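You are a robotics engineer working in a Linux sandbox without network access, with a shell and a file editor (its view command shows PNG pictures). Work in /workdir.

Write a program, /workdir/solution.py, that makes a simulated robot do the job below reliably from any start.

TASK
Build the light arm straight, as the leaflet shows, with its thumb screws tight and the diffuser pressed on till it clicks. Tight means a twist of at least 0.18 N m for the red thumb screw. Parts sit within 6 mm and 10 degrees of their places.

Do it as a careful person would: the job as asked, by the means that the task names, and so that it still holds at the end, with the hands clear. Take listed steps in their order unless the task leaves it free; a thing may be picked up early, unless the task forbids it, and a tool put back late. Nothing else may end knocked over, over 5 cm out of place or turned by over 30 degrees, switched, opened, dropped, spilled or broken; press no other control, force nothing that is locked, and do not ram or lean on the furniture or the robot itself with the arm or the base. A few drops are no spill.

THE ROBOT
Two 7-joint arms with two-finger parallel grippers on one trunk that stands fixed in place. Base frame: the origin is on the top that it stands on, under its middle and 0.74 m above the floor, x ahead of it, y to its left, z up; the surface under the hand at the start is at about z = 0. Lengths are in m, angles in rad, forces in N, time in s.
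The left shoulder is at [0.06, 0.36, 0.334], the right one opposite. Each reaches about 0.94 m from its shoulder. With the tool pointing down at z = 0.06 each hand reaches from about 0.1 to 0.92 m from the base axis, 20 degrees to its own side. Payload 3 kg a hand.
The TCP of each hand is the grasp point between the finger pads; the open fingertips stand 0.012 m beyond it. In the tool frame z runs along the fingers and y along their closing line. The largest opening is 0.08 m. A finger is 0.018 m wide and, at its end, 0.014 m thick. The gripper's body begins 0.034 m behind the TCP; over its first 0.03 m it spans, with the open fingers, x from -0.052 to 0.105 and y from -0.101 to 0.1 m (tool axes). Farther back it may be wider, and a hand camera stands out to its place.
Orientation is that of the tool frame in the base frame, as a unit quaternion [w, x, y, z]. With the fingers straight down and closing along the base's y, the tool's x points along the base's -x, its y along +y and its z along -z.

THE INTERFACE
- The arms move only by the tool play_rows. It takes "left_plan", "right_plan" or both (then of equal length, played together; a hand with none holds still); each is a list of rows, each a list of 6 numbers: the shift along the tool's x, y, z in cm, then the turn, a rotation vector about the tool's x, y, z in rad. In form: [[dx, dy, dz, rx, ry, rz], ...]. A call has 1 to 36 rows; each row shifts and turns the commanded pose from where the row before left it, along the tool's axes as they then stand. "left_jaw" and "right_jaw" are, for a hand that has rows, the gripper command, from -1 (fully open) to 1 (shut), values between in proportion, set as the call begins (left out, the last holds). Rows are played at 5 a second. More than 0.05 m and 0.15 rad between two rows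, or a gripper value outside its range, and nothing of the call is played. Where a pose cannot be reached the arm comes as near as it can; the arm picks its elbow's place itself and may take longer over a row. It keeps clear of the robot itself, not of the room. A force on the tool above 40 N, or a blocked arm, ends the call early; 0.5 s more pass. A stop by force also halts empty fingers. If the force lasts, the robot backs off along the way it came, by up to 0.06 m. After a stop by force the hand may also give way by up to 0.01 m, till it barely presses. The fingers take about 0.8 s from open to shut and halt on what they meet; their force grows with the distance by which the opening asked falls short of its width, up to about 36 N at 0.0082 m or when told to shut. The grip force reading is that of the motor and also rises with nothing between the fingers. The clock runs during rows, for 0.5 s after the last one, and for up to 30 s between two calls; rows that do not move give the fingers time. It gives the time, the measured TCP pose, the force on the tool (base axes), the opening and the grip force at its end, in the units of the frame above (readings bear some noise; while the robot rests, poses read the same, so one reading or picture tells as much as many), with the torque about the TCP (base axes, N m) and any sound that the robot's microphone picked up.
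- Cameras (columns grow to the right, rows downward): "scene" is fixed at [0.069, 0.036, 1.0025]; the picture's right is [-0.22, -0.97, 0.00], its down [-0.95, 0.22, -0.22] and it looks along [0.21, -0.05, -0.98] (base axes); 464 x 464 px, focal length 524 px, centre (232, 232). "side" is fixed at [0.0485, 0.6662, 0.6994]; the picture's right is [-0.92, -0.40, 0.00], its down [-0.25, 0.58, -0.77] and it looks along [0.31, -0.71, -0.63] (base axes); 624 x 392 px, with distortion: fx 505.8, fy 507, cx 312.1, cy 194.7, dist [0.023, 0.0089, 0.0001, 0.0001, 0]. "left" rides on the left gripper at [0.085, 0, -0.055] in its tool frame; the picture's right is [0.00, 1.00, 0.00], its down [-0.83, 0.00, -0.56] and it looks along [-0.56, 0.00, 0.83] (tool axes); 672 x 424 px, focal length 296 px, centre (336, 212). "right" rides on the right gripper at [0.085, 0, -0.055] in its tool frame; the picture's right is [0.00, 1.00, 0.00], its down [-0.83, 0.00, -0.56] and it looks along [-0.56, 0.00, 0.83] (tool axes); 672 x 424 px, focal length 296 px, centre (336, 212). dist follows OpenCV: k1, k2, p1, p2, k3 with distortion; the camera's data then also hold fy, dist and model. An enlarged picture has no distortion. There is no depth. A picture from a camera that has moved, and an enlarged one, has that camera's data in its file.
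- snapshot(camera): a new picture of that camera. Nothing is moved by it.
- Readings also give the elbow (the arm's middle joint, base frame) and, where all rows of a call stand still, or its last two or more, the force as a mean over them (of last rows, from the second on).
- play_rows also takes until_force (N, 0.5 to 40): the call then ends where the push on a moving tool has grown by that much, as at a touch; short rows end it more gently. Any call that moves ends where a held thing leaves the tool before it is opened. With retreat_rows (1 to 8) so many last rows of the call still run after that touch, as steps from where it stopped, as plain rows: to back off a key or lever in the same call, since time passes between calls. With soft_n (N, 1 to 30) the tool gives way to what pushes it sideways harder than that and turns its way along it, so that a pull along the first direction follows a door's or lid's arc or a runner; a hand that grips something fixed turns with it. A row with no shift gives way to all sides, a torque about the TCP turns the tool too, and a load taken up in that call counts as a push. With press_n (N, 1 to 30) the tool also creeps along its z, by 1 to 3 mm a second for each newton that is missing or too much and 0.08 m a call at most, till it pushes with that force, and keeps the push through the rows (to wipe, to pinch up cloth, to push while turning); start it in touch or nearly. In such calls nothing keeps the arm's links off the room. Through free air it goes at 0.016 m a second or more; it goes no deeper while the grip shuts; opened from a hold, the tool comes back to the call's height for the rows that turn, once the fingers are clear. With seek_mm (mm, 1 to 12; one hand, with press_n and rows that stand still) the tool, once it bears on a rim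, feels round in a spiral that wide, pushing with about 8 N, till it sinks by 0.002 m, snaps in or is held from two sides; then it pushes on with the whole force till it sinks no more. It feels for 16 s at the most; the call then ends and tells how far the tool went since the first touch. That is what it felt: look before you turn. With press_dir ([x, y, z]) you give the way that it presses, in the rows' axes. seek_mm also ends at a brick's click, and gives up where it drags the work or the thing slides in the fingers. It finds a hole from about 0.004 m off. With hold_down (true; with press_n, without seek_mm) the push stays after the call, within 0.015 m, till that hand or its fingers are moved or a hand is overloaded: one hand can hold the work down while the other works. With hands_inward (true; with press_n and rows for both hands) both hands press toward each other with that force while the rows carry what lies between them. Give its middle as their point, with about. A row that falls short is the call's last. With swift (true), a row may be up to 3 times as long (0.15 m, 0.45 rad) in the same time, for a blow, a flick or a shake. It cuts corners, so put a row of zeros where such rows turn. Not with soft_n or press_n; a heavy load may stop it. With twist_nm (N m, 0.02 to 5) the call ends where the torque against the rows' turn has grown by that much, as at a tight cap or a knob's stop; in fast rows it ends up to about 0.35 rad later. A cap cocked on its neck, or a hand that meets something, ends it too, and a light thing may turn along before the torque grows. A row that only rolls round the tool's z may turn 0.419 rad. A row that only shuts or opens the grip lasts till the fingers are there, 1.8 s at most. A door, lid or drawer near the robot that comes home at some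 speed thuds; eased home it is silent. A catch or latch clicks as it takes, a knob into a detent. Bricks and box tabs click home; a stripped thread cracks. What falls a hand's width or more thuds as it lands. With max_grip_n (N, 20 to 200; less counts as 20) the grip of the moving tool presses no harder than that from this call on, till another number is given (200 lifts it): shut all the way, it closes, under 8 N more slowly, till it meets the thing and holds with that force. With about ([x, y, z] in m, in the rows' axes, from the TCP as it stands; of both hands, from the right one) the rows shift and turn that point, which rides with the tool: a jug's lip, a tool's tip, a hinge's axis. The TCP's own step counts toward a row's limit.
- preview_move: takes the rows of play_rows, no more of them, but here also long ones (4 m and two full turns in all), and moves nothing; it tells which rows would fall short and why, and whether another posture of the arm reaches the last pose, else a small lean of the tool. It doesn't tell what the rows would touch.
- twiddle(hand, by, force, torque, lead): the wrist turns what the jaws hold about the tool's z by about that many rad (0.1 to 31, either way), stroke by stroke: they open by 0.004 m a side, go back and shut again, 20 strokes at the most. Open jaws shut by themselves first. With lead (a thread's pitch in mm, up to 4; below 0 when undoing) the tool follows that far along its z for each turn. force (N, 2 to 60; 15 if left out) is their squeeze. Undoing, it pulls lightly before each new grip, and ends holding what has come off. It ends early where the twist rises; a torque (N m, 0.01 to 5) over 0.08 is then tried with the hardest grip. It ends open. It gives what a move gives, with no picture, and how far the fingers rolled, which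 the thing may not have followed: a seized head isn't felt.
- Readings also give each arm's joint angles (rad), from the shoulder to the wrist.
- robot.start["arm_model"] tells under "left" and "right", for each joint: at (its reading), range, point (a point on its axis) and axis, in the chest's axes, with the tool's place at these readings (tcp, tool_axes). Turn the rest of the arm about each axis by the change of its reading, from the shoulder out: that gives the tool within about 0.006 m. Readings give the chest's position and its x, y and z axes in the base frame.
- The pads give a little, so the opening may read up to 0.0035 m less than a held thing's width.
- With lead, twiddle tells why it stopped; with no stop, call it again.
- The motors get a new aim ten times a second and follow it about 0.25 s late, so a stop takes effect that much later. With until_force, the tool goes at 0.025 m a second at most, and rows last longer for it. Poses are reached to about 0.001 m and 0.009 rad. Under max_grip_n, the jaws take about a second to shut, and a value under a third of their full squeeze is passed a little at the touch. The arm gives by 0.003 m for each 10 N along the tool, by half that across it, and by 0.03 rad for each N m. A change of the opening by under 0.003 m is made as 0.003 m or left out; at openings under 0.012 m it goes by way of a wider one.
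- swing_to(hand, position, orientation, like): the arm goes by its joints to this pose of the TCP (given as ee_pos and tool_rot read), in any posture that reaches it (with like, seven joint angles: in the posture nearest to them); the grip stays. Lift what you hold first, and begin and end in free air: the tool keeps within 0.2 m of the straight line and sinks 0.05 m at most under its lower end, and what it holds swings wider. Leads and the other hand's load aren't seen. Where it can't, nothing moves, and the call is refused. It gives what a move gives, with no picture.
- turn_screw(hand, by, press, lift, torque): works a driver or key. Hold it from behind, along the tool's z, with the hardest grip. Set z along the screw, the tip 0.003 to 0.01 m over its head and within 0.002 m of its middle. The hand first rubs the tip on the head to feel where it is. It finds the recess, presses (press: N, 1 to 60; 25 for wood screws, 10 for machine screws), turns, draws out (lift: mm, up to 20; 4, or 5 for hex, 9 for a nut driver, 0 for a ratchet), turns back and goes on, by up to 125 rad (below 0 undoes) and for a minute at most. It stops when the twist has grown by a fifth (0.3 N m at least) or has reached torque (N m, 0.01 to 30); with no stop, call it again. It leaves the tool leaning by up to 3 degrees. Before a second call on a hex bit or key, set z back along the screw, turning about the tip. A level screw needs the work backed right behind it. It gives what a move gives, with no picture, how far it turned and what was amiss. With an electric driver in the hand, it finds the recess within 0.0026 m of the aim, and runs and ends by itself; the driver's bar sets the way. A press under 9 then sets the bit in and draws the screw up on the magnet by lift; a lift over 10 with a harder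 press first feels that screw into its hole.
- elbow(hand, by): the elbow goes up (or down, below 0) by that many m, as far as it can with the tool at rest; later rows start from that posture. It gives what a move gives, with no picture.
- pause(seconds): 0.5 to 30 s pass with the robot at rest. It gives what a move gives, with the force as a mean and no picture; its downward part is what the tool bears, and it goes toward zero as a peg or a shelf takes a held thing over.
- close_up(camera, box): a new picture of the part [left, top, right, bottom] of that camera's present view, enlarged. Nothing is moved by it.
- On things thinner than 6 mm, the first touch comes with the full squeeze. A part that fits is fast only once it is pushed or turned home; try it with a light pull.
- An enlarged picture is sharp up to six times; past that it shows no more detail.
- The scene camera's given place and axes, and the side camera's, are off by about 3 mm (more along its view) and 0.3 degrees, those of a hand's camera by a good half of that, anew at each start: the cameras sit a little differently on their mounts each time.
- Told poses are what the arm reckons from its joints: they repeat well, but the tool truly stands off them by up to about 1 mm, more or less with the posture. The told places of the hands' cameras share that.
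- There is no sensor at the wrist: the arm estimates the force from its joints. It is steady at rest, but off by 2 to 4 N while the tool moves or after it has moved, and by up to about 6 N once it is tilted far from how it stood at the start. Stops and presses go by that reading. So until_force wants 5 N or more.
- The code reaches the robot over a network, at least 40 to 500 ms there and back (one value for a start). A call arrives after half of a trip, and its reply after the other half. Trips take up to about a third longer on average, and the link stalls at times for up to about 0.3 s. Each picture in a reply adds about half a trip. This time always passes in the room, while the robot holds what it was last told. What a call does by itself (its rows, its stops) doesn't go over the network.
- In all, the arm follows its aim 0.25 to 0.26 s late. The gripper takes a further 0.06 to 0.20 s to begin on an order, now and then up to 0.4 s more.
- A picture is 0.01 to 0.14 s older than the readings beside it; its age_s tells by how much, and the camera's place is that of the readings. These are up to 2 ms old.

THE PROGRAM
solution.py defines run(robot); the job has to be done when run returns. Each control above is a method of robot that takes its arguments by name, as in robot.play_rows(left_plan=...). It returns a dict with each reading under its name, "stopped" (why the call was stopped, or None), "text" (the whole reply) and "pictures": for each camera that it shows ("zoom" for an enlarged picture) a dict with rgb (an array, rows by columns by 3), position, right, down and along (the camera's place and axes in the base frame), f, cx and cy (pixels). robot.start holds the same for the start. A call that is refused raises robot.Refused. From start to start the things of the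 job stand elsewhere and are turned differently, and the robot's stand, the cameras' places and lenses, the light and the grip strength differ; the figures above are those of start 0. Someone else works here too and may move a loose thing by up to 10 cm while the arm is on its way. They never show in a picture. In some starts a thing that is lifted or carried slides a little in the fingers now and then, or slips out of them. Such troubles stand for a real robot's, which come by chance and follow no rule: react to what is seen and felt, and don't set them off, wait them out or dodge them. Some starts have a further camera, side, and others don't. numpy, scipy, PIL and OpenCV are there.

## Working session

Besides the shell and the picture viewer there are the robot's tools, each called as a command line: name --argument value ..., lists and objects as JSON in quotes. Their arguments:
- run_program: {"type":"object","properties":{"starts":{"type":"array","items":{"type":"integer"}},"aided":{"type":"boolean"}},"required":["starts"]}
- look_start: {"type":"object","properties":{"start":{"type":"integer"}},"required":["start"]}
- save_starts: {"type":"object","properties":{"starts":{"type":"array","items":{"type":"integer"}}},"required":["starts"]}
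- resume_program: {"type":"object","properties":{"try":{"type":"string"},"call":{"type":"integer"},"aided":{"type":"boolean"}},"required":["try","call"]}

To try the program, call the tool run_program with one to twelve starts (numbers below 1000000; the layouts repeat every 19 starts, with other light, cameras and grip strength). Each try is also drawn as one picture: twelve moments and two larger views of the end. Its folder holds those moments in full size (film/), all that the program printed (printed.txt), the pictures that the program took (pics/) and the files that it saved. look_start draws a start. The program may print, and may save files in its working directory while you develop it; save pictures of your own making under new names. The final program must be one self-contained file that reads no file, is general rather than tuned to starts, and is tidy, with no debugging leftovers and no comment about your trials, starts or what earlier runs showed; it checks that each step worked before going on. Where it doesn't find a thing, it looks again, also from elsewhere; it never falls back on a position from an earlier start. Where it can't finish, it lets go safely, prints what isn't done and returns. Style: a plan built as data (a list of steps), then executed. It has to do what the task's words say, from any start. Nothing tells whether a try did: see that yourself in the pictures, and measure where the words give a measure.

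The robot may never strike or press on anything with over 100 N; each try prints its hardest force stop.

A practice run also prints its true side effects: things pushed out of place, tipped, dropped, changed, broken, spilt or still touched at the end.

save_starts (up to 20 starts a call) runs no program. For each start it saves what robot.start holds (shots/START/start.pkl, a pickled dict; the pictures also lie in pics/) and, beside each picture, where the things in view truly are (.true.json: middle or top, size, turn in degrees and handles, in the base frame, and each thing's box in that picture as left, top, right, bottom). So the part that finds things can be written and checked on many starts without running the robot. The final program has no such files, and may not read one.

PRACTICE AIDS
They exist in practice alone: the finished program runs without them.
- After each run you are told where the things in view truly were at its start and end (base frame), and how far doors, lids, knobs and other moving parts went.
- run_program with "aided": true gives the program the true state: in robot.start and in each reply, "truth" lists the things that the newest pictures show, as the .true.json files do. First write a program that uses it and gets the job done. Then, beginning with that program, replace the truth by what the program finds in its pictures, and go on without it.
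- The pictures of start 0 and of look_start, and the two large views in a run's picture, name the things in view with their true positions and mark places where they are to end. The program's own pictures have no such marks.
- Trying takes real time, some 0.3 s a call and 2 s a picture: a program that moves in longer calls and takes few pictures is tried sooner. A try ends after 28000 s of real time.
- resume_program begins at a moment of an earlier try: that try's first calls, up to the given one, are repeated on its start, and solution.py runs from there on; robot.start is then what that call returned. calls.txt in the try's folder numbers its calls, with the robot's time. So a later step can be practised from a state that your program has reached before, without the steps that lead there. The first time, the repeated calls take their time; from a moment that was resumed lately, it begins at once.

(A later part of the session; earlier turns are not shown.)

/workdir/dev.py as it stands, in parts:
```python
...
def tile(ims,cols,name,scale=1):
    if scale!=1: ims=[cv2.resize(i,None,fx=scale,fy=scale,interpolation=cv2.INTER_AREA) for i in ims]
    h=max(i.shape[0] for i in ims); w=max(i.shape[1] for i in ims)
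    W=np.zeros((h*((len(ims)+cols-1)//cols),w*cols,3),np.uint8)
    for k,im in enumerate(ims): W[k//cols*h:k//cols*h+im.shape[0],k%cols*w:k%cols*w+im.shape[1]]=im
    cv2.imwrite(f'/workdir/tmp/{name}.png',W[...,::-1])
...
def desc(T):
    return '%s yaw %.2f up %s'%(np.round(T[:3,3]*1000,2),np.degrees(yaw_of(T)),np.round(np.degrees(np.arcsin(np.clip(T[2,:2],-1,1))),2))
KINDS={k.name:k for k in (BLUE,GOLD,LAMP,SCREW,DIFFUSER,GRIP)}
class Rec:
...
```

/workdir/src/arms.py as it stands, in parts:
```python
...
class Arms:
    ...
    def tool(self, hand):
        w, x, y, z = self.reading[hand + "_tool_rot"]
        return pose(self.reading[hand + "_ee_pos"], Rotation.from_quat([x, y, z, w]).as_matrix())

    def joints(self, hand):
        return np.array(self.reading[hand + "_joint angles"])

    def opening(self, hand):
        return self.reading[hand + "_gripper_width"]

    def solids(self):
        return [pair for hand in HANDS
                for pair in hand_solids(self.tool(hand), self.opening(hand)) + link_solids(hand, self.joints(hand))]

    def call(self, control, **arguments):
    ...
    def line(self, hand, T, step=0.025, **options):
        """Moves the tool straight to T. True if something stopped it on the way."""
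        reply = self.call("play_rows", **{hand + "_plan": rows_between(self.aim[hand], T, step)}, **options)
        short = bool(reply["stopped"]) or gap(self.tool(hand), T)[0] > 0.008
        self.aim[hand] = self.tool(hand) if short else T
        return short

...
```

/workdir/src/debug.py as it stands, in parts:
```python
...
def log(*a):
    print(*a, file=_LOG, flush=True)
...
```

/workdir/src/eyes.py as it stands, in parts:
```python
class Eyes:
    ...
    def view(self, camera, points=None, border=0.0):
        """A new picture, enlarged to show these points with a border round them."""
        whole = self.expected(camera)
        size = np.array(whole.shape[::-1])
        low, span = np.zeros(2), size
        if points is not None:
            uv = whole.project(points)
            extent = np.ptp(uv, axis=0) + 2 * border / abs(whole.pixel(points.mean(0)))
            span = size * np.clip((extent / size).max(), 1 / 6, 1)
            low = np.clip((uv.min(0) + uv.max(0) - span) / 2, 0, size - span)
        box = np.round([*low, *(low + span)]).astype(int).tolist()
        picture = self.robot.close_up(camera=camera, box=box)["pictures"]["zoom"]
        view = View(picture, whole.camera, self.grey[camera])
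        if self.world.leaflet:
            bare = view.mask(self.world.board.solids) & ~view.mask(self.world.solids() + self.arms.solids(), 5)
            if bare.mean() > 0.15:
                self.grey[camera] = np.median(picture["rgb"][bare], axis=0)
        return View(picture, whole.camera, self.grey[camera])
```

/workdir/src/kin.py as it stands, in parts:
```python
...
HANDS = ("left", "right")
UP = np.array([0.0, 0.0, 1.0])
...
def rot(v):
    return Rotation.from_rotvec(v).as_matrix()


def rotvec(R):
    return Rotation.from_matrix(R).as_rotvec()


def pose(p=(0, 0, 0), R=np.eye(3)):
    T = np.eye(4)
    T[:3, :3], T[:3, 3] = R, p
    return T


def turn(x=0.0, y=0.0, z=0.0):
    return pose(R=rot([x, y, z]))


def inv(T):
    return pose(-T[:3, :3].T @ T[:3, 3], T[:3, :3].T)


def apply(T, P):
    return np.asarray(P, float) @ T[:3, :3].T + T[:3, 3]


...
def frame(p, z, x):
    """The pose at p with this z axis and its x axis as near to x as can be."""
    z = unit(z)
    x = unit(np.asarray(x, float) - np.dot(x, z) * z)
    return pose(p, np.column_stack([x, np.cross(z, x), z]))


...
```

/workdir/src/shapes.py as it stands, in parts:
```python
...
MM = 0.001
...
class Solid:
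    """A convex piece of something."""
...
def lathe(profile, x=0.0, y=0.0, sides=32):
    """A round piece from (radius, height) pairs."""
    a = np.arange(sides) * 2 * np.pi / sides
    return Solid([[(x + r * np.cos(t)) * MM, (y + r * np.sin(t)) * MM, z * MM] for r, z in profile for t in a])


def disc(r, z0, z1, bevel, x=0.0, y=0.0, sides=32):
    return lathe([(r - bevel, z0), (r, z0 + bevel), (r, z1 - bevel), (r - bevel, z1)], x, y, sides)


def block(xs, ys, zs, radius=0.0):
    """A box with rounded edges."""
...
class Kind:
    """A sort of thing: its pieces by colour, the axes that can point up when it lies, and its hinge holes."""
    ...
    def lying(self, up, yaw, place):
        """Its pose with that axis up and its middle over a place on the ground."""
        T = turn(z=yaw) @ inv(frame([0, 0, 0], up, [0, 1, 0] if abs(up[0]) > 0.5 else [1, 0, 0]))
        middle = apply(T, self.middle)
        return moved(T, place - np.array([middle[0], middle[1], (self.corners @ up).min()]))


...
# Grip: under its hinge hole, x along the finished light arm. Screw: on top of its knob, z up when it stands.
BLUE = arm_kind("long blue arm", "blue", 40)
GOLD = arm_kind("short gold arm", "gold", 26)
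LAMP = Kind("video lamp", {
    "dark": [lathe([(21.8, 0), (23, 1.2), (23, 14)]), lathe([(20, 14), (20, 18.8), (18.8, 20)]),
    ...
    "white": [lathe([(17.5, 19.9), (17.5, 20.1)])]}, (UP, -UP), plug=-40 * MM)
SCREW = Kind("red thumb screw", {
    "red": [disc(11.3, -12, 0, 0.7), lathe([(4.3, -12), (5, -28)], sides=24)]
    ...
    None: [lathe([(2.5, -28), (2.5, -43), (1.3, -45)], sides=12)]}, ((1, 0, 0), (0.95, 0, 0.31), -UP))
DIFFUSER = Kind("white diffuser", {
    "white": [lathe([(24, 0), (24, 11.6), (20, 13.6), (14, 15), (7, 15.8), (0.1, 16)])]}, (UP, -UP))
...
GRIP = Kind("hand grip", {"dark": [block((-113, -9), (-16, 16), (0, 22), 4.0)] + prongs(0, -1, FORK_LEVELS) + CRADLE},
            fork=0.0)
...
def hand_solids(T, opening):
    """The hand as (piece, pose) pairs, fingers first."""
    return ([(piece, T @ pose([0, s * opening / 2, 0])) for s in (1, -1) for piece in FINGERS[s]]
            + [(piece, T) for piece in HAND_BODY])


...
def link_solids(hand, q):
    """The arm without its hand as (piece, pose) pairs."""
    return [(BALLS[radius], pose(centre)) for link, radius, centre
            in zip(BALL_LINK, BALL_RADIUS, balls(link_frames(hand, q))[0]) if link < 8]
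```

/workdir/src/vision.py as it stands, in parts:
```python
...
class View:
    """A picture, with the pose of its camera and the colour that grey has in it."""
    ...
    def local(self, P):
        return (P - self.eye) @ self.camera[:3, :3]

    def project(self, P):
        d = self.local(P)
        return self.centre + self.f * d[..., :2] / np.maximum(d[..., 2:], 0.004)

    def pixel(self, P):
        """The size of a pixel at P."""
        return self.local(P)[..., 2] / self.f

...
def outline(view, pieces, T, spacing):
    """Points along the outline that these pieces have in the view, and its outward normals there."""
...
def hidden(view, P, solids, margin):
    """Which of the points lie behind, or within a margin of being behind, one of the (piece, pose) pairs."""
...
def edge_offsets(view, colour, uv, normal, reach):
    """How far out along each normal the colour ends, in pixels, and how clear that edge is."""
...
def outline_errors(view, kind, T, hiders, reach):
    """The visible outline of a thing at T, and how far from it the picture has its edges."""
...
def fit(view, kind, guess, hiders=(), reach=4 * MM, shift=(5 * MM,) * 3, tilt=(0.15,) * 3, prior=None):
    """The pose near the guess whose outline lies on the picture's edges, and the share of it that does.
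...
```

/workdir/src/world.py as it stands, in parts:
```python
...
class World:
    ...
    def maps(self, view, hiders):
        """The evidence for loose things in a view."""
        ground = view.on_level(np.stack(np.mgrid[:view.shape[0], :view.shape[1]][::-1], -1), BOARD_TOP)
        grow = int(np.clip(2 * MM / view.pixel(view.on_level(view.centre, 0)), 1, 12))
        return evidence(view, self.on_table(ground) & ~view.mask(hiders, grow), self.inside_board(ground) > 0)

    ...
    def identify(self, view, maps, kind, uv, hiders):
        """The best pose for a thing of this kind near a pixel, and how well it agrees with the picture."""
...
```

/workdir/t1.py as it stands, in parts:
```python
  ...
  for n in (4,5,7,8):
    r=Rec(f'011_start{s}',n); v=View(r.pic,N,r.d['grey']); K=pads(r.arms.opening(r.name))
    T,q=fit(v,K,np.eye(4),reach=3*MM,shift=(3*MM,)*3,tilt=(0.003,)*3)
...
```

View /workdir/tmp/a.png

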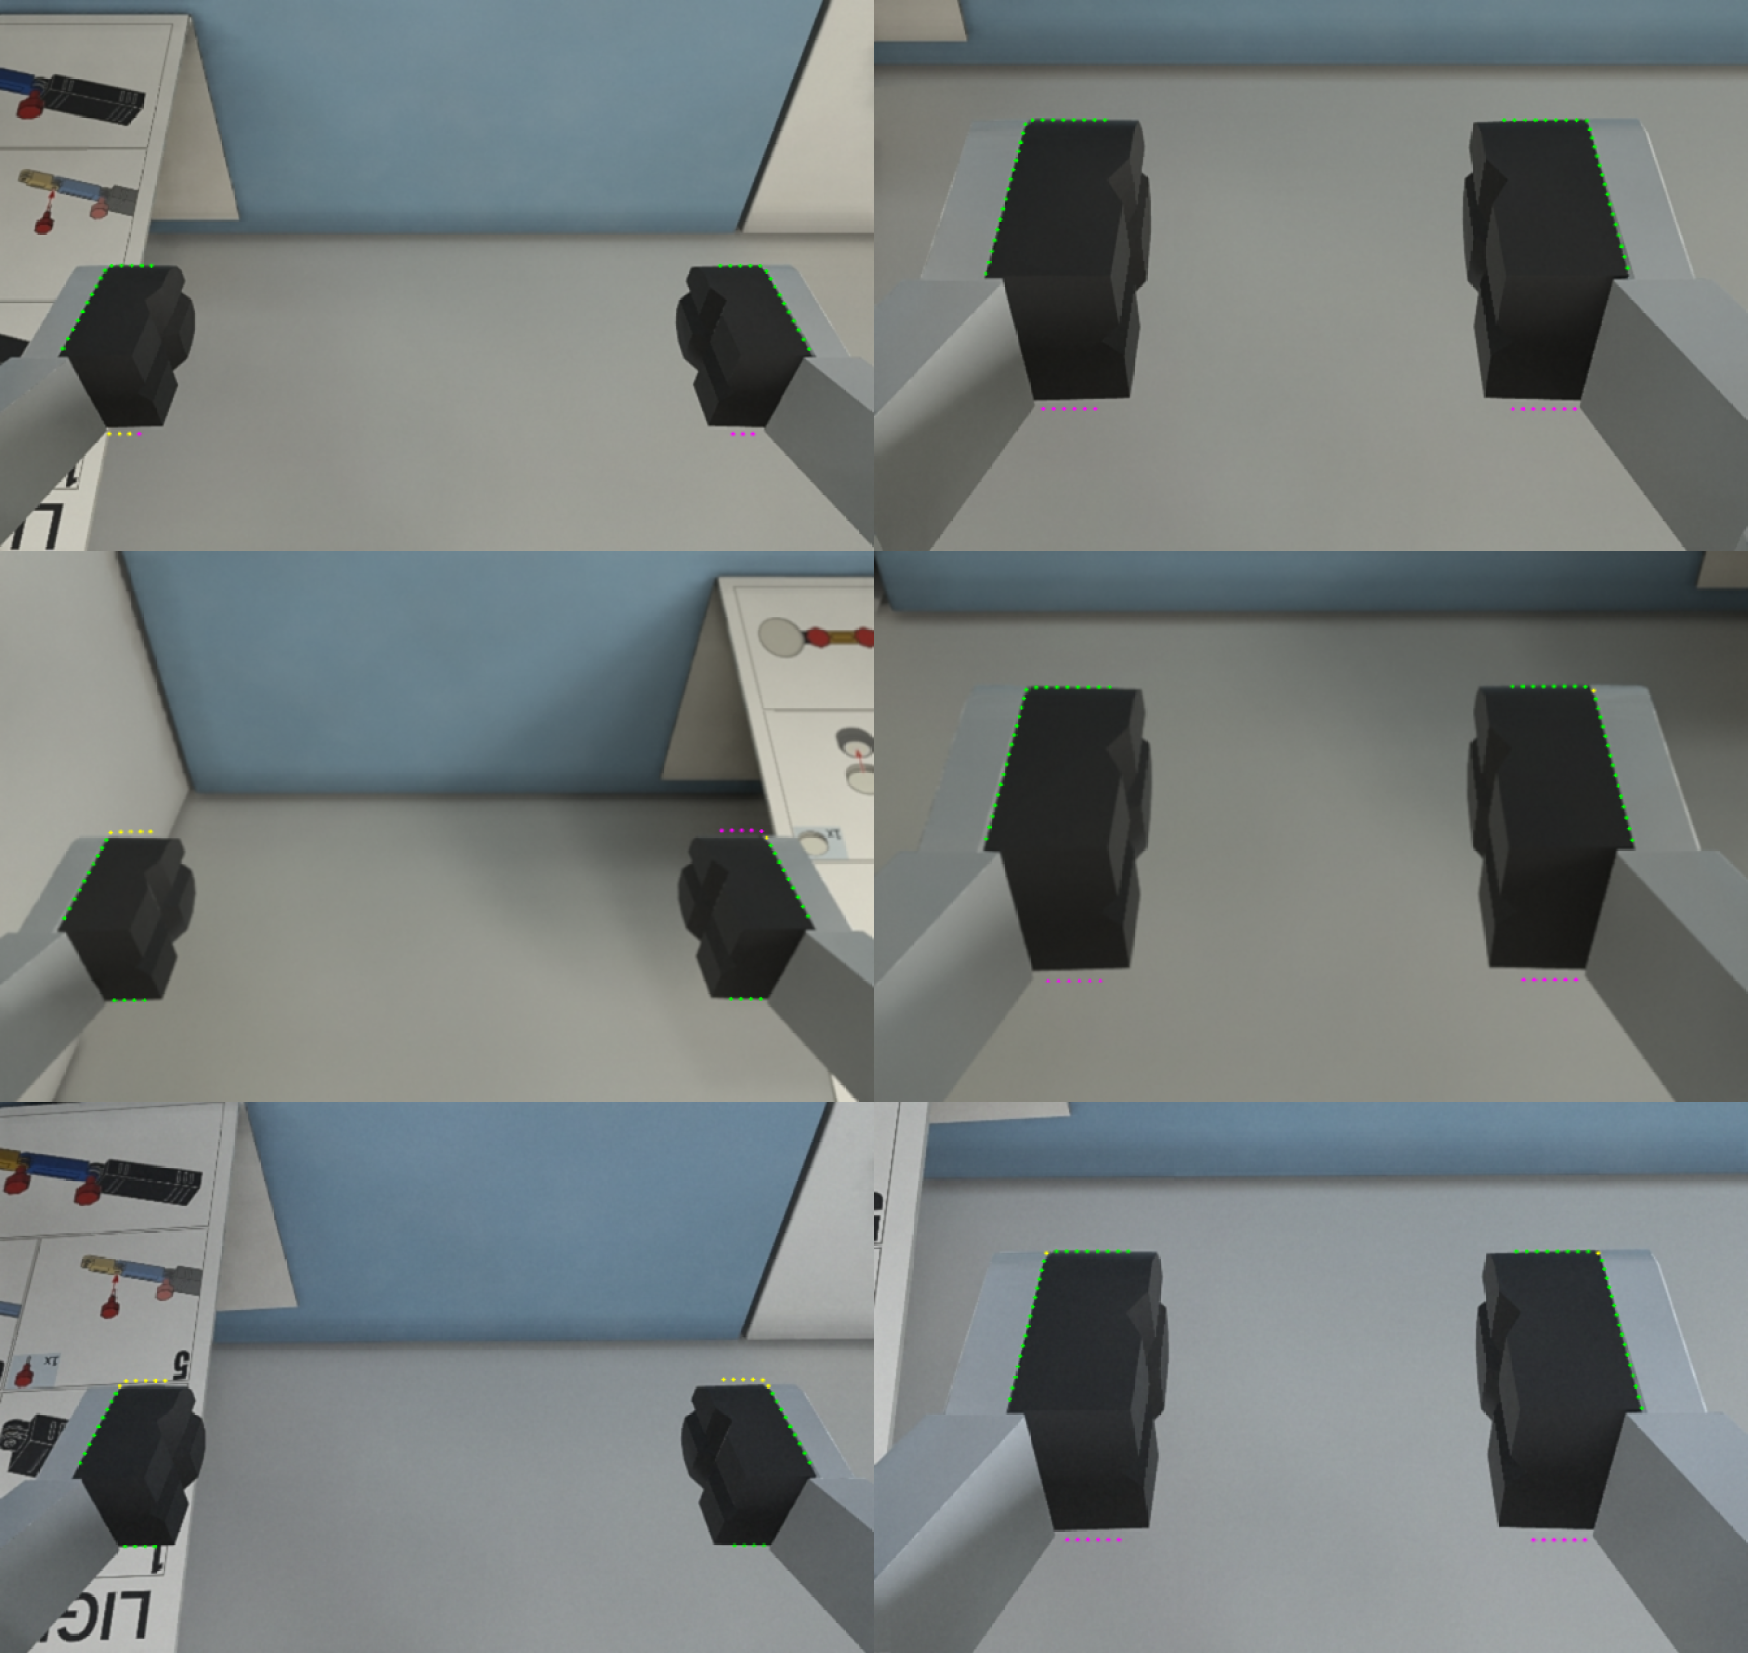

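```bash
cd /workdir; cat > bundle.py <<'EOF'
exec(open('dev.py').read())
N=frame([0.085,0,-0.055],[-0.5625,0,0.8268],[0,1,0])
D=dict(aW=8,aH=17.4,aB=1.0,aE=9,nW=6.6,pl=7.3,fh=13.6,ch=0.8,
       g0=-113,gW=16,gH=22,gR=4,cW=22.5,cH=6,c0=-2.5,c1=-27,c2=-95,c3=-119.5,cI=7,
       lR=23,lB=1.2,lH=14,bR=20,bH=20,bB=1.2,wR=17.5,wH=20,lN=-25.5,
       sR=11.3,sL=3.5,sC=9,sB=0.7,n0=4.3,n1=5,sN=-28,
       dH=11.6,d1=13.6,d2=15,d3=15.8,
       pT=9.5,pB=-6.6,pO=9.7,pO2=9.7)
def mk(name,d,opening=0):
    def pr(x,toward,levels): return [p for z0,z1 in levels for p in (disc(8,z0,z1,d['ch'],x),block((x+3*toward,x+9.5*toward),(-d['nW'],d['nW']),(z0,z1),0.4))]
    PL=((d['pl'],10.3),(13.9,d['aH'])); FL=((0,7.0),(10.6,d['fh']))
    if name in('blue','gold'):
        h=40 if name=='blue' else 26
        return Kind(name,{name:[block((d['aE']-h,h-d['aE']),(-d['aW'],d['aW']),(0,d['aH']),d['aB'])]+pr(-h,1,PL)+pr(h,-1,FL)})
    if name=='grip':
        C=[p for s in (1,-1) for p in (block((d['c1'],-8),(16.5*s,d['cW']*s),(0,d['cH']),0.6),block((-8.5,d['c0']),(d['cI']*s,d['cW']*s),(0,d['cH']),0.6),block((-114,d['c2']),(16.5*s,d['cW']*s),(0,d['cH']),0.6),block((d['c3'],-113.5),(d['cI']*s,d['cW']*s),(0,d['cH']),0.6))]
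        return Kind(name,{'dark':[block((d['g0'],-9),(-d['gW'],d['gW']),(0,d['gH']),d['gR'])]+pr(0,-1,FL)+C})
    if name=='lamp':
        return Kind(name,{'dark':[lathe([(d['lR']-d['lB'],0),(d['lR'],d['lB']),(d['lR'],d['lH'])]),lathe([(d['bR'],14),(d['bR'],d['bH']-d['bB']),(d['bR']-d['bB'],d['bH'])]),block((-28,-20),(-8,8),(0,14),0.5),block((-31,d['lN']),(-8,8),(0,d['aH']),1.0)]+pr(-40,1,PL),'white':[lathe([(d['wR'],d['wH']-0.1),(d['wR'],d['wH']+0.1)])]})
    if name=='screw':
        return Kind(name,{'red':[disc(d['sR'],-12,0,d['sB']),lathe([(d['n0'],-12),(d['n1'],d['sN'])],sides=24)]+[disc(d['sL'],-12,0,d['sB'],d['sC']*np.cos(a),d['sC']*np.sin(a),16) for a in np.arange(8)*np.pi/4]})
    if name=='diff': return Kind(name,{'white':[lathe([(24,0),(24,d['dH']),(20,d['d1']),(14,d['d2']),(7,d['d3']),(0.1,16)])]})
    if name=='pads':
        y=opening/MM/2; covers=[];dark=[]
        for s in (1,-1):
            covers+=[block((-11,11),(s*(y-2),s*(y+2)),(-8,13)),block((-10,10),(s*(y+7.5),s*(y+16)),(-14,-6))]
            dark.append(Solid([[x*MM,s*(y+side)*MM,z*MM] for side in (0,d['pO'] if s>0 else d['pO2']) for x,z in ((8.8,d['pB']),(8.8,d['pT']),(6,d['pT']+2),(-8.8,9.5),(-8.8,d['pB']))]))
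        return Kind(name,{None:covers,'dark':dark})
USE=dict(blue='aW aH aB aE nW pl fh ch',gold='aW aH aB aE nW pl fh ch',grip='g0 gW gH gR cW cH c0 c1 c2 c3 cI fh ch',lamp='lR lB lH bR bH bB wR wH lN aH pl ch nW',screw='sR sL sC sB n0 n1 sN',diff='dH d1 d2 d3',pads='pT pB pO pO2')
def sdist(view,pieces,T,uv):
    out=np.full(len(uv),1e9)
    for p in pieces:
        h=cv2.convexHull(view.project(apply(T,p.corners)).astype(np.float32),returnPoints=False)[:,0]; q=view.project(apply(T,p.corners[h]))
        e=np.roll(q,-1,0)-q; L=np.linalg.norm(e,axis=1); k=L>1e-6; n=e[k,::-1]*[1,-1]/L[k,None]
        out=np.minimum(out,(uv@n.T-(q[k]*n).sum(1)).max(1))
    return out
short={'long blue arm':'blue','short gold arm':'gold','video lamp':'lamp','red thumb screw':'screw','white diffuser':'diff'}
obs=[]; mounts={}; poses={}
for s in (0,1,6,11):
    run=f'011_start{s}'; L=open(f'runs/{run}/log.txt').read().split('\n'); cur=None; 
    for l in L:
        if l.startswith('{'): cur=eval(l)
        if "'right_jaw': -0.625" in l: break
        if not l.startswith('  view'): continue
        n=int(l.split()[1]); r=Rec(run,n)
        if r.name=='scene' or n in (6,9): continue
        key=(s,r.name)
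        if n<10:
            o=r.arms.opening(r.name)
            if key not in mounts:
                T,q=fit(View(r.pic,N,r.d['grey']),mk('pads',D,o),np.eye(4),reach=4*MM,tilt=(0.001,)*3); mounts[key]=inv(T)@N
            obs.append(dict(r=r,key=key,name='pads',o=o,tool=np.eye(4),pk=None,n=n)); continue
        name='grip' if cur is None else short[cur['name']]
        pk=(s,r.name,name,None if cur is None else tuple(cur['centre']))
        v=View(r.pic,r.tool@mounts[key],r.d['grey']); hid=hand_solids(r.tool,0.08)
        if pk not in poses:
            if name=='grip': T=fit(v,GRIP,r.world.built[0].T,hid,12*MM,(0.02,0.02,0.002),(0.01,0.01,0.1))[0]; T=fit(v,GRIP,T,hid,5*MM,(0.02,0.02,0.002),(0.01,0.01,0.1))[0]
            else:
                K=KINDS[cur['name']]; w=r.world; sc,T=w.identify(v,w.maps(v,hid),K,v.project(np.array(cur['centre'])),hid); print(pk,'%.2f'%sc,desc(T),cur['yaw'],cur['tilt'])
            poses[pk]=T
        obs.append(dict(r=r,key=key,name=name,o=0,tool=r.tool,pk=pk,n=n))
dk=list(D); D0=dict(D); mkeys=list(mounts); pkeys=list(poses)
nd=len(dk); NP=nd+6*(len(mkeys)+len(pkeys)+len(obs)); nu=np.zeros((len(obs),6))
def step(T,c,x): return pose(c+x[:3],rot(x[3:]))@pose(-c)@T
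for it in range(9):
    H=np.zeros((NP,NP)); g=np.zeros(NP); stats={}
    cache={}
    for oi,o in enumerate(obs):
        ck=(o['name'],o['o'])
        if ck not in cache: cache[ck]=(mk(o['name'],D,o['o']),{k:mk(o['name'],{**D,k:D[k]+0.05},o['o']) for k in USE[o['name']].split()})
        K,KD=cache[ck]; tool=step(o['tool'],o['tool'][:3,3],nu[oi]); v=View(o['r'].pic,tool@mounts[o['key']],o['r'].d['grey'])
        T=poses[o['pk']] if o['pk'] else np.eye(4); hid=hand_solids(tool,0.08) if o['pk'] else []
        ben=[]
        for col,pieces in K.layers.items():
            if col:
                P,nrm=outline(v,pieces,T,3); k=~(hidden(v,P,hid,1*MM)|hidden(v,P,ben,-0.2*MM)); P,nrm=P[k],nrm[k]
                px=v.pixel(P); reach=[14,10,7,5,4,3,3,3,3][it]
                off,st=edge_offsets(v,col,v.project(P),nrm,reach); e=off*px
                d=v.local(P); way=np.column_stack([nrm,-(nrm*d[:,:2]).sum(1)/d[:,2]])@v.camera[:3,:3].T
                J=np.zeros((len(P),NP)); uv=v.project(P); s0=sdist(v,pieces,T,uv)
                for k2,K2 in KD.items(): J[:,dk.index(k2)]=-(sdist(v,K2.layers[col],T,uv)-s0)*px/0.05
                rel=np.column_stack([way,np.cross(P-tool[:3,3],way)])
                i=nd+6*mkeys.index(o['key']); J[:,i:i+3]=-rel[:,:3]@tool[:3,:3]; J[:,i+3:i+6]=-rel[:,3:]@tool[:3,:3]
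                if o['pk']:
                    i=nd+6*(len(mkeys)+pkeys.index(o['pk'])); J[:,i:i+6]=np.column_stack([way,np.cross(P-T[:3,3],way)])
                    i=nd+6*(len(mkeys)+len(pkeys)+oi); J[:,i:i+6]=-rel
                sc=reach/3*px; wt=np.clip(st,0,0.6)/(1+(e/sc)**2)**2*60/len(P)/(0.08*MM)**2
                nz=np.flatnonzero(np.abs(J).sum(0)); Jn=J[:,nz]; H[np.ix_(nz,nz)]+=Jn.T@(wt[:,None]*Jn); g[nz]+=Jn.T@(wt*e)
                stats.setdefault(o['name'],[]).append(np.median(np.abs(e[st>0.15]))*1000)
            ben+=[(p,T) for p in pieces]
    pri=np.zeros(NP); off=np.zeros(NP)
    pri[:nd]=1/0.7**2; off[:nd]=[D[k]-D0[k] for k in dk]
    for j,k in enumerate(mkeys):
        i=nd+6*j; M=mounts[k]@inv(N); pri[i:i+6]=1/np.array([0.003]*3+[0.004]*3)**2; off[i:i+6]=[*M[:3,3],*rotvec(M[:3,:3])]
    for j,k in enumerate(pkeys):
        i=nd+6*(len(mkeys)+j); T=poses[k]; flat=k[2]!='screw' and T[2,2]>0.997
        pri[i:i+6]=1/np.array([0.05,0.05,0.001 if flat and abs(T[2,3]-0.008)<0.004 else 0.05]+[0.003 if flat else 1]*2+[1])**2
        if flat: off[i+2]=T[2,3]-0.008 if abs(T[2,3]-0.008)<0.004 else 0; off[i+3:i+6]=np.cross(UP,T[:3,2])
    i=nd+6*(len(mkeys)+len(pkeys)); pri[i:]=np.tile(1/np.array([0.00015]*3+[0.001]*3)**2,len(obs)); off[i:]=nu.ravel()
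    x=np.linalg.solve(H+np.diag(pri),g-pri*off)
    for j,k in enumerate(dk): D[k]+=x[j]
    for j,k in enumerate(mkeys): mounts[k]=step(mounts[k],np.zeros(3),x[nd+6*j:nd+6*j+6])
    for j,k in enumerate(pkeys): i=nd+6*(len(mkeys)+j); poses[k]=step(poses[k],poses[k][:3,3],x[i:i+6])
    nu+=x[nd+6*(len(mkeys)+len(pkeys)):].reshape(-1,6)
    print(it,{k:round(float(np.mean(v)),3) for k,v in stats.items()},'nu',np.round(nu.std(0)*1000,2),flush=True)
C=np.sqrt(np.diag(np.linalg.inv(H+np.diag(pri))))
print(' '.join('%s %.2f(%.2f)±%.2f'%(k,D[k],D0[k],C[j]) for j,k in enumerate(dk)))
for k in mkeys: M=mounts[k]@inv(N); print(k,np.round(M[:3,3]*1000,2),np.round(rotvec(M[:3,:3])*1000,1))
for k in pkeys: print(k,desc(poses[k]))
pickle.dump((D,mounts,poses,nu),open('tmp/bundle.pkl','wb'))
EOF
time python3 bundle.py
```

```text
(0, 'left', 'blue', (0.274, 0.22, 0.017)) 0.00 [273.52 220.28   8.  ] yaw -30.00 up [0. 0.] -30.0 0
(0, 'right', 'gold', (0.283, -0.009, 0.017)) 0.00 [281.36  -7.7    8.  ] yaw 75.00 up [0. 0.] 68.0 0
(0, 'left', 'screw', (0.42, 0.087, 0.021)) 0.00 [437.01  70.83  20.5 ] yaw 0.00 up [90.  0.] 48.0 90
(0, 'right', 'screw', (0.263, -0.123, 0.021)) 0.00 [ 269.75 -145.44   20.5 ] yaw 0.00 up [90.  0.] -157.0 90
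(1, 'left', 'blue', (0.265, 0.077, 0.017)) 0.00 [264.57  77.39   8.  ] yaw 135.00 up [0. 0.] 138.0 0
(1, 'right', 'gold', (0.283, -0.073, 0.017)) 0.00 [282.1  -73.74   8.  ] yaw 165.00 up [0. 0.] 160.0 0
(1, 'right', 'screw', (0.39, -0.049, 0.02)) 0.00 [396.17 -26.32  20.5 ] yaw 0.00 up [90.  0.] -22.0 90
(1, 'right', 'diff', (0.345, -0.136, 0.016)) 0.00 [ 342.78 -130.51    8.  ] yaw 0.00 up [0. 0.] 102.0 0
(6, 'left', 'blue', (0.283, 0.209, 0.017)) 0.00 [283.45 207.38   8.  ] yaw 105.00 up [0. 0.] 105.0 0
(6, 'right', 'gold', (0.309, -0.013, 0.017)) 0.00 [308.78 -12.49   8.  ] yaw -60.00 up [0. 0.] -66.0 0
(6, 'left', 'screw', (0.404, 0.11, 0.017)) 0.00 [411.79  88.26  20.5 ] yaw 0.00 up [90.  0.] 149.0 72
(6, 'right', 'screw', (0.358, -0.18, 0.021)) 0.00 [ 380.17 -172.22   20.5 ] yaw 0.00 up [90.  0.] 108.0 90
(11, 'left', 'blue', (0.194, 0.07, 0.017)) 0.00 [193.7   71.71   8.  ] yaw 15.00 up [0. 0.] 10.0 0Traceback (most recent call last):
  File "/workdir/bundle.py", line 59, in <module>
    K=KINDS[cur['name']]; w=r.world; sc,T=w.identify(v,w.maps(v,hid),K,v.project(np.array(cur['centre'])),hid); print(pk,'%.2f'%sc,desc(T),cur['yaw'],cur['tilt'])
                                                                                                                                   ~~~~^^^
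  File "<string>", line 38, in desc
TypeError: 'NoneType' object is not subscriptable

real	0m5.060s
user	0m4.740s
sys	0m0.298s
```

```bash
cd /workdir; python3 - <<'EOF'
s=open('/workdir/src/arms.py').read()
s=s.replace('''    def solids(self):
        return [pair for hand in HANDS
                for pair in hand_solids(self.tool(hand), self.opening(hand)) + link_solids(hand, self.joints(hand))]
''','''    def solids(self, camera):
        """What this camera can see of the arms, as (piece, pose) pairs: of its own hand, only the fingers."""
        return [pair for hand in HANDS for pair in link_solids(hand, self.joints(hand))
                + hand_solids(self.tool(hand), self.opening(hand))[:4 if hand == camera else None]]
''')
open('/workdir/src/arms.py','w').write(s)
s=open('/workdir/src/eyes.py').read()
s=s.replace("self.arms.solids(), 5","self.arms.solids(camera), 5")
open('/workdir/src/eyes.py','w').write(s)
s=open('/workdir/bundle.py').read()
s=s.replace("hand_solids(r.tool,0.08)","hand_solids(r.tool,0.08)[:4]").replace("hand_solids(tool,0.08)","hand_solids(tool,0.08)[:4]")
open('/workdir/bundle.py','w').write(s)
EOF
time python3 bundle.py
```

```text
(0, 'left', 'blue', (0.274, 0.22, 0.017)) 0.93 [272.81 220.61   8.68] yaw -29.70 up [ 0.1 -0. ] -30.0 0
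(0, 'right', 'gold', (0.283, -0.009, 0.017)) 0.92 [282.17  -8.45   8.96] yaw 68.32 up [0.18 0.  ] 68.0 0
(0, 'left', 'screw', (0.42, 0.087, 0.021)) 0.85 [437.38  71.25  21.24] yaw -139.37 up [ 61.43 -28.35] 48.0 90
(0, 'right', 'screw', (0.263, -0.123, 0.021)) 0.88 [ 271.51 -144.86   21.41] yaw 78.53 up [86.56  1.83] -157.0 90
(1, 'left', 'blue', (0.265, 0.077, 0.017)) 0.95 [265.36  76.93   8.7 ] yaw 137.90 up [ 0.84 -0.07] 138.0 0
(1, 'right', 'gold', (0.283, -0.073, 0.017)) 0.93 [282.39 -73.22   8.43] yaw 159.81 up [ 0.08 -0.07] 160.0 0
(1, 'right', 'screw', (0.39, -0.049, 0.02)) 0.86 [397.66 -26.48  21.57] yaw -31.81 up [ 74.04 -15.55] -22.0 90
(1, 'right', 'diff', (0.345, -0.136, 0.016)) 0.71 [ 344.83 -136.37   10.78] yaw -10.85 up [ 5.7  -9.65] 102.0 0
(6, 'left', 'blue', (0.283, 0.209, 0.017)) 0.90 [283.81 207.57   8.38] yaw 105.27 up [ 0.07 -0.  ] 105.0 0
(6, 'right', 'gold', (0.309, -0.013, 0.017)) 0.94 [308.78 -12.54   9.61] yaw -65.73 up [0.19 0.01] -66.0 0
(6, 'left', 'screw', (0.404, 0.11, 0.017)) 0.87 [414.52  90.34  26.08] yaw 149.44 up [ 67.34 -11.49] 149.0 72
(6, 'right', 'screw', (0.358, -0.18, 0.021)) 0.86 [ 380.04 -171.78   21.67] yaw -80.11 up [ 60.13 -29.56] 108.0 90
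(11, 'left', 'blue', (0.194, 0.07, 0.017)) 0.95 [193.54  70.76   8.91] yaw 10.17 up [0.25 2.32] 10.0 0
(11, 'right', 'gold', (0.274, -0.04, 0.017)) 0.94 [274.45 -40.42   9.24] yaw -76.35 up [0.15 0.03] -76.0 0
(11, 'left', 'screw', (0.395, 0.151, 0.017)) 0.90 [399.42 129.03  27.03] yaw 172.37 up [ 47.48 -35.69] 83.0 72
0 {'pads': 0.094, 'grip': 0.992, 'blue': 0.334, 'gold': 0.261, 'screw': 0.565, 'diff': 0.927} nu [0.15 0.12 0.17 0.82 0.64 1.09]
1 {'pads': 0.04, 'grip': 0.249, 'blue': 0.07, 'gold': 0.066, 'screw': 0.262, 'diff': 0.498} nu [0.14 0.14 0.15 0.77 0.59 0.96]
2 {'pads': 0.04, 'grip': 0.057, 'blue': 0.071, 'gold': 0.07, 'screw': 0.156, 'diff': 0.245} nu [0.14 0.15 0.16 0.78 0.59 0.87]
3 {'pads': 0.04, 'grip': 0.046, 'blue': 0.074, 'gold': 0.07, 'screw': 0.134, 'diff': 0.195} nu [0.13 0.14 0.15 0.71 0.54 0.75]
4 {'pads': 0.04, 'grip': 0.045, 'blue': 0.075, 'gold': 0.07, 'screw': 0.117, 'diff': 0.162} nu [0.12 0.13 0.13 0.64 0.5  0.68]
5 {'pads': 0.04, 'grip': 0.043, 'blue': 0.074, 'gold': 0.071, 'screw': 0.11, 'diff': 0.111} nu [0.11 0.11 0.1  0.57 0.46 0.62]
6 {'pads': 0.04, 'grip': 0.042, 'blue': 0.075, 'gold': 0.071, 'screw': 0.102, 'diff': 0.065} nu [0.1  0.1  0.09 0.55 0.44 0.61]
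7 {'pads': 0.039, 'grip': 0.042, 'blue': 0.074, 'gold': 0.07, 'screw': 0.099, 'diff': 0.033} nu [0.1  0.1  0.09 0.54 0.43 0.61]
8 {'pads': 0.039, 'grip': 0.042, 'blue': 0.073, 'gold': 0.07, 'screw': 0.095, 'diff': 0.021} nu [0.1  0.1  0.09 0.54 0.43 0.61]
aW 7.73(8.00)±0.01 aH 17.57(17.40)±0.06 aB 1.00(1.00)±0.05 aE 8.97(9.00)±0.03 nW 6.60(6.60)±0.03 pl 7.52(7.30)±0.07 fh 14.02(13.60)±0.06 ch 0.91(0.80)±0.04 g0 -112.96(-113.00)±0.05 gW 15.97(16.00)±0.01 gH 21.37(22.00)±0.04 gR 4.01(4.00)±0.04 cW 22.73(22.50)±0.01 cH 6.94(6.00)±0.04 c0 -3.10(-2.50)±0.02 c1 -27.03(-27.00)±0.03 c2 -96.62(-95.00)±0.05 c3 -120.58(-119.50)±0.05 cI 6.69(7.00)±0.02 lR 23.00(23.00)±0.70 lB 1.20(1.20)±0.70 lH 14.00(14.00)±0.70 bR 20.00(20.00)±0.70 bH 20.00(20.00)±0.70 bB 1.20(1.20)±0.70 wR 17.50(17.50)±0.70 wH 20.00(20.00)±0.70 lN -25.50(-25.50)±0.70 sR 11.82(11.30)±0.04 sL 4.33(3.50)±0.11 sC 8.55(9.00)±0.11 sB 1.01(0.70)±0.03 n0 4.34(4.30)±0.02 n1 5.03(5.00)±0.02 sN -28.38(-28.00)±0.03 dH 7.72(11.60)±0.29 d1 13.60(13.60)±0.70 d2 15.00(15.00)±0.70 d3 15.80(15.80)±0.70 pT 9.69(9.50)±0.19 pB -5.44(-6.60)±0.19 pO 9.58(9.70)±0.03 pO2 9.48(9.70)±0.03
(0, 'left') [-0.67 -0.28 -0.52] [-0.7 -3.3 -1. ]
(0, 'right') [0.69 0.76 1.8 ] [-3.2  2.5 -1.3]
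(1, 'left') [ 1.9  -1.02  0.52] [ 0.  -2.8  2.1]
(1, 'right') [-1.77 -0.96  0.82] [ 2.4 -0.7 -2. ]
(6, 'left') [-0.75 -1.64  0.28] [-0.8 -3.1  2.7]
(6, 'right') [ 0.98  1.08 -0.39] [ 0.5  1.1 -3. ]
(11, 'left') [-0.12  1.18  1.02] [-1.1 -1.3  3.3]
(11, 'right') [ 4.24 -1.63 -2.22] [1.8 1.7 2.3]
(0, 'left', 'grip', None) [365.56  93.47   8.46] yaw -89.69 up [ 0.13 -0.02]
(0, 'right', 'grip', None) [363.97  93.4    7.81] yaw -90.06 up [ 0.05 -0.05]
(0, 'left', 'blue', (0.274, 0.22, 0.017)) [273.37 220.42   7.56] yaw -29.55 up [ 0.2  -0.07]
(0, 'right', 'gold', (0.283, -0.009, 0.017)) [281.79  -8.59   7.63] yaw 68.40 up [-0.13  0.18]
(0, 'left', 'screw', (0.42, 0.087, 0.021)) [437.34  71.76  21.6 ] yaw -136.16 up [ 63.1 -26.8]
(0, 'right', 'screw', (0.263, -0.123, 0.021)) [ 270.92 -144.7    21.21] yaw 160.71 up [85.43 -3.47]
(1, 'left', 'grip', None) [364.9  93.7   8.2] yaw -89.98 up [ 0.05 -0.01]
(1, 'right', 'grip', None) [364.73  93.27   8.08] yaw -89.82 up [0.07 0.01]
(1, 'left', 'blue', (0.265, 0.077, 0.017)) [265.65  76.96   8.16] yaw 137.86 up [0.04 0.  ]
(1, 'right', 'gold', (0.283, -0.073, 0.017)) [282.45 -72.96   7.89] yaw 159.97 up [-0.13 -0.26]
(1, 'right', 'screw', (0.39, -0.049, 0.02)) [398.28 -27.24  20.53] yaw -31.40 up [ 78.31 -11.51]
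(1, 'right', 'diff', (0.345, -0.136, 0.016)) [ 344.53 -135.62   10.4 ] yaw -10.23 up [-0.    0.04]
(6, 'left', 'grip', None) [365.38 143.65   8.18] yaw -89.95 up [0.03 0.02]
(6, 'right', 'grip', None) [365.46 142.84   8.25] yaw -89.96 up [0.11 0.04]
(6, 'left', 'blue', (0.283, 0.209, 0.017)) [283.54 208.21   7.63] yaw 105.06 up [ 0.16 -0.06]
(6, 'right', 'gold', (0.309, -0.013, 0.017)) [308.88 -12.66   7.91] yaw -65.58 up [-0.08  0.1 ]
(6, 'left', 'screw', (0.404, 0.11, 0.017)) [413.93  90.78  24.82] yaw 147.22 up [ 67.42 -10.46]
(6, 'right', 'screw', (0.358, -0.18, 0.021)) [ 379.61 -172.1    21.33] yaw -76.52 up [ 67.13 -22.74]
(11, 'left', 'grip', None) [314.66  93.51   8.04] yaw -89.84 up [0.13 0.11]
(11, 'right', 'grip', None) [315.21  93.27   7.95] yaw -89.96 up [-0.01  0.01]
(11, 'left', 'blue', (0.194, 0.07, 0.017)) [193.48  70.67   7.55] yaw 10.29 up [-0.05  0.04]
(11, 'right', 'gold', (0.274, -0.04, 0.017)) [274.33 -40.28   7.79] yaw -76.35 up [ 0.  -0.1]
(11, 'left', 'screw', (0.395, 0.151, 0.017)) [400.04 130.1   24.14] yaw 172.71 up [ 48.51 -35.01]
real	0m22.301s
user	0m22.110s
sys	0m0.307s
```

```bash
cd /workdir; python3 - <<'EOF'
s=open('/workdir/bundle.py').read()
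s=s.replace("sR=11.3,sL=3.5,sC=9,sB=0.7","sR=11.83,sL=0.67,sC=-12,sB=0.7")
s=s.replace("""{'red':[disc(d['sR'],-12,0,d['sB']),lathe([(d['n0'],-12),(d['n1'],d['sN'])],sides=24)]+[disc(d['sL'],-12,0,d['sB'],d['sC']*np.cos(a),d['sC']*np.sin(a),16) for a in np.arange(8)*np.pi/4]}""",
"""{'red':[lathe([(d['n0'],d['sC']),(d['n1'],d['sN'])],sides=24)]+[Solid([[(d['sR']+d['sL']*np.cos(8*a)-b)*np.cos(a)*s*MM,(d['sR']+d['sL']*np.cos(8*a)-b)*np.sin(a)*s*MM,z*MM] for s in (1,-1) for a in k*np.pi/4+np.linspace(-1,1,7)*np.pi/8 for b,z in ((d['sB'],0),(0,-d['sB']),(0,d['sC']+d['sB']),(d['sB'],d['sC']))]) for k in range(4)]}""")
s=s.replace("aW=8,aH=17.4","pR=8,nE=3,aW=7.75,aH=17.4").replace("disc(8,z0,z1,d['ch'],x),block((x+3*toward","disc(d['pR'],z0,z1,d['ch'],x),block((x+d['nE']*toward").replace("='aW aH","='pR aW aH")
s=s.replace("            poses[pk]=T\n","""            if name=='screw': T=max((fit(v,mk('screw',D),T@turn(z=a),hid,2*MM) for a in np.arange(4)*np.pi/16),key=lambda p:p[1])[0]
            if name=='diff': T=DIFFUSER.lying(UP,0,np.array([*cur['centre'][:2],0.008]))
            poses[pk]=T
""")
s+='''
ims={}
for oi,o in enumerate(obs):
    K=mk(o['name'],D,o['o']); tool=step(o['tool'],o['tool'][:3,3],nu[oi]); v=View(o['r'].pic,tool@mounts[o['key']],o['r'].d['grey']); T=poses[o['pk']] if o['pk'] else np.eye(4)
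    im=o['r'].pic['rgb'].copy()
    P,n,off,st=outline_errors(v,K,T,hand_solids(tool,0.08)[:4] if o['pk'] else [],4); uv=v.project(P); e=off*v.pixel(P)*1000
    for p,nn,x in zip(uv,n,e): cv2.line(im,tuple(np.round(p*16).astype(int)),tuple(np.round((p+nn*x*50)*16).astype(int)),(0,255,0) if x>0 else (255,0,255),1,cv2.LINE_AA,4)
    ims.setdefault(o['name'],[]).append(im)
tile(ims['blue'][:3]+ims['gold'][:3]+ims['screw'][:6]+ims['diff'][:3],3,'a',0.9)
'''
open('/workdir/bundle.py','w').write(s)
EOF
time python3 bundle.py | grep -v "^(.*yaw"
```

```text
0 {'pads': 0.094, 'grip': 0.992, 'blue': 0.285, 'gold': 0.235, 'screw': 0.736, 'diff': 0.334} nu [0.13 0.12 0.16 0.68 0.65 0.93]
1 {'pads': 0.041, 'grip': 0.249, 'blue': 0.082, 'gold': 0.077, 'screw': 0.476, 'diff': 0.031} nu [0.14 0.14 0.13 0.74 0.6  0.69]
2 {'pads': 0.04, 'grip': 0.057, 'blue': 0.08, 'gold': 0.069, 'screw': 0.282, 'diff': 0.017} nu [0.14 0.16 0.13 0.78 0.6  0.69]
3 {'pads': 0.04, 'grip': 0.046, 'blue': 0.081, 'gold': 0.069, 'screw': 0.204, 'diff': 0.017} nu [0.14 0.16 0.12 0.77 0.58 0.67]
4 {'pads': 0.04, 'grip': 0.044, 'blue': 0.081, 'gold': 0.071, 'screw': 0.168, 'diff': 0.018} nu [0.13 0.15 0.11 0.72 0.55 0.65]
5 {'pads': 0.04, 'grip': 0.043, 'blue': 0.08, 'gold': 0.073, 'screw': 0.146, 'diff': 0.019} nu [0.12 0.13 0.1  0.64 0.5  0.61]
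6 {'pads': 0.04, 'grip': 0.042, 'blue': 0.079, 'gold': 0.074, 'screw': 0.14, 'diff': 0.019} nu [0.11 0.11 0.09 0.58 0.47 0.61]
7 {'pads': 0.039, 'grip': 0.042, 'blue': 0.078, 'gold': 0.073, 'screw': 0.135, 'diff': 0.02} nu [0.11 0.11 0.08 0.55 0.45 0.61]
8 {'pads': 0.039, 'grip': 0.042, 'blue': 0.076, 'gold': 0.073, 'screw': 0.132, 'diff': 0.02} nu [0.1  0.1  0.08 0.51 0.43 0.61]
pR 7.93(8.00)±0.01 nE 3.00(3.00)±0.70 aW 7.70(7.75)±0.01 aH 17.57(17.40)±0.07 aB 0.99(1.00)±0.05 aE 8.99(9.00)±0.03 nW 6.58(6.60)±0.03 pl 7.50(7.30)±0.07 fh 14.03(13.60)±0.06 ch 0.84(0.80)±0.04 g0 -112.81(-113.00)±0.05 gW 15.94(16.00)±0.01 gH 21.38(22.00)±0.04 gR 4.03(4.00)±0.04 cW 22.69(22.50)±0.01 cH 6.98(6.00)±0.04 c0 -3.14(-2.50)±0.02 c1 -27.01(-27.00)±0.03 c2 -96.52(-95.00)±0.05 c3 -120.41(-119.50)±0.05 cI 6.68(7.00)±0.02 lR 23.00(23.00)±0.70 lB 1.20(1.20)±0.70 lH 14.00(14.00)±0.70 bR 20.00(20.00)±0.70 bH 20.00(20.00)±0.70 bB 1.20(1.20)±0.70 wR 17.50(17.50)±0.70 wH 20.00(20.00)±0.70 lN -25.50(-25.50)±0.70 sR 12.24(11.83)±0.03 sL 0.61(0.67)±0.02 sC -11.32(-12.00)±0.04 sB 0.57(0.70)±0.05 n0 4.28(4.30)±0.02 n1 4.99(5.00)±0.02 sN -27.92(-28.00)±0.04 dH 10.56(11.60)±0.11 d1 13.60(13.60)±0.70 d2 15.00(15.00)±0.70 d3 15.80(15.80)±0.70 pT 9.66(9.50)±0.19 pB -5.46(-6.60)±0.19 pO 9.56(9.70)±0.03 pO2 9.45(9.70)±0.03
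(0, 'left') [-0.71 -0.26 -0.51] [-0.4 -4.4 -0.6]
(0, 'right') [0.65 0.77 1.8 ] [-3.2  1.5 -1.3]
(1, 'left') [ 1.85 -1.01  0.53] [ 0.1 -3.7  2.1]
(1, 'right') [-1.82 -0.96  0.83] [ 2.4 -1.3 -1.9]
(6, 'left') [-0.8  -1.63  0.29] [-1.  -4.4  2.5]
(6, 'right') [ 0.93  1.07 -0.38] [ 0.1 -0.5 -3.6]
(11, 'left') [-0.16  1.19  1.03] [-0.8 -2.2  3.7]
(11, 'right') [ 4.19 -1.63 -2.2 ] [1.8 0.8 2.2]
real	0m23.149s
user	0m23.071s
sys	0m0.383s
```

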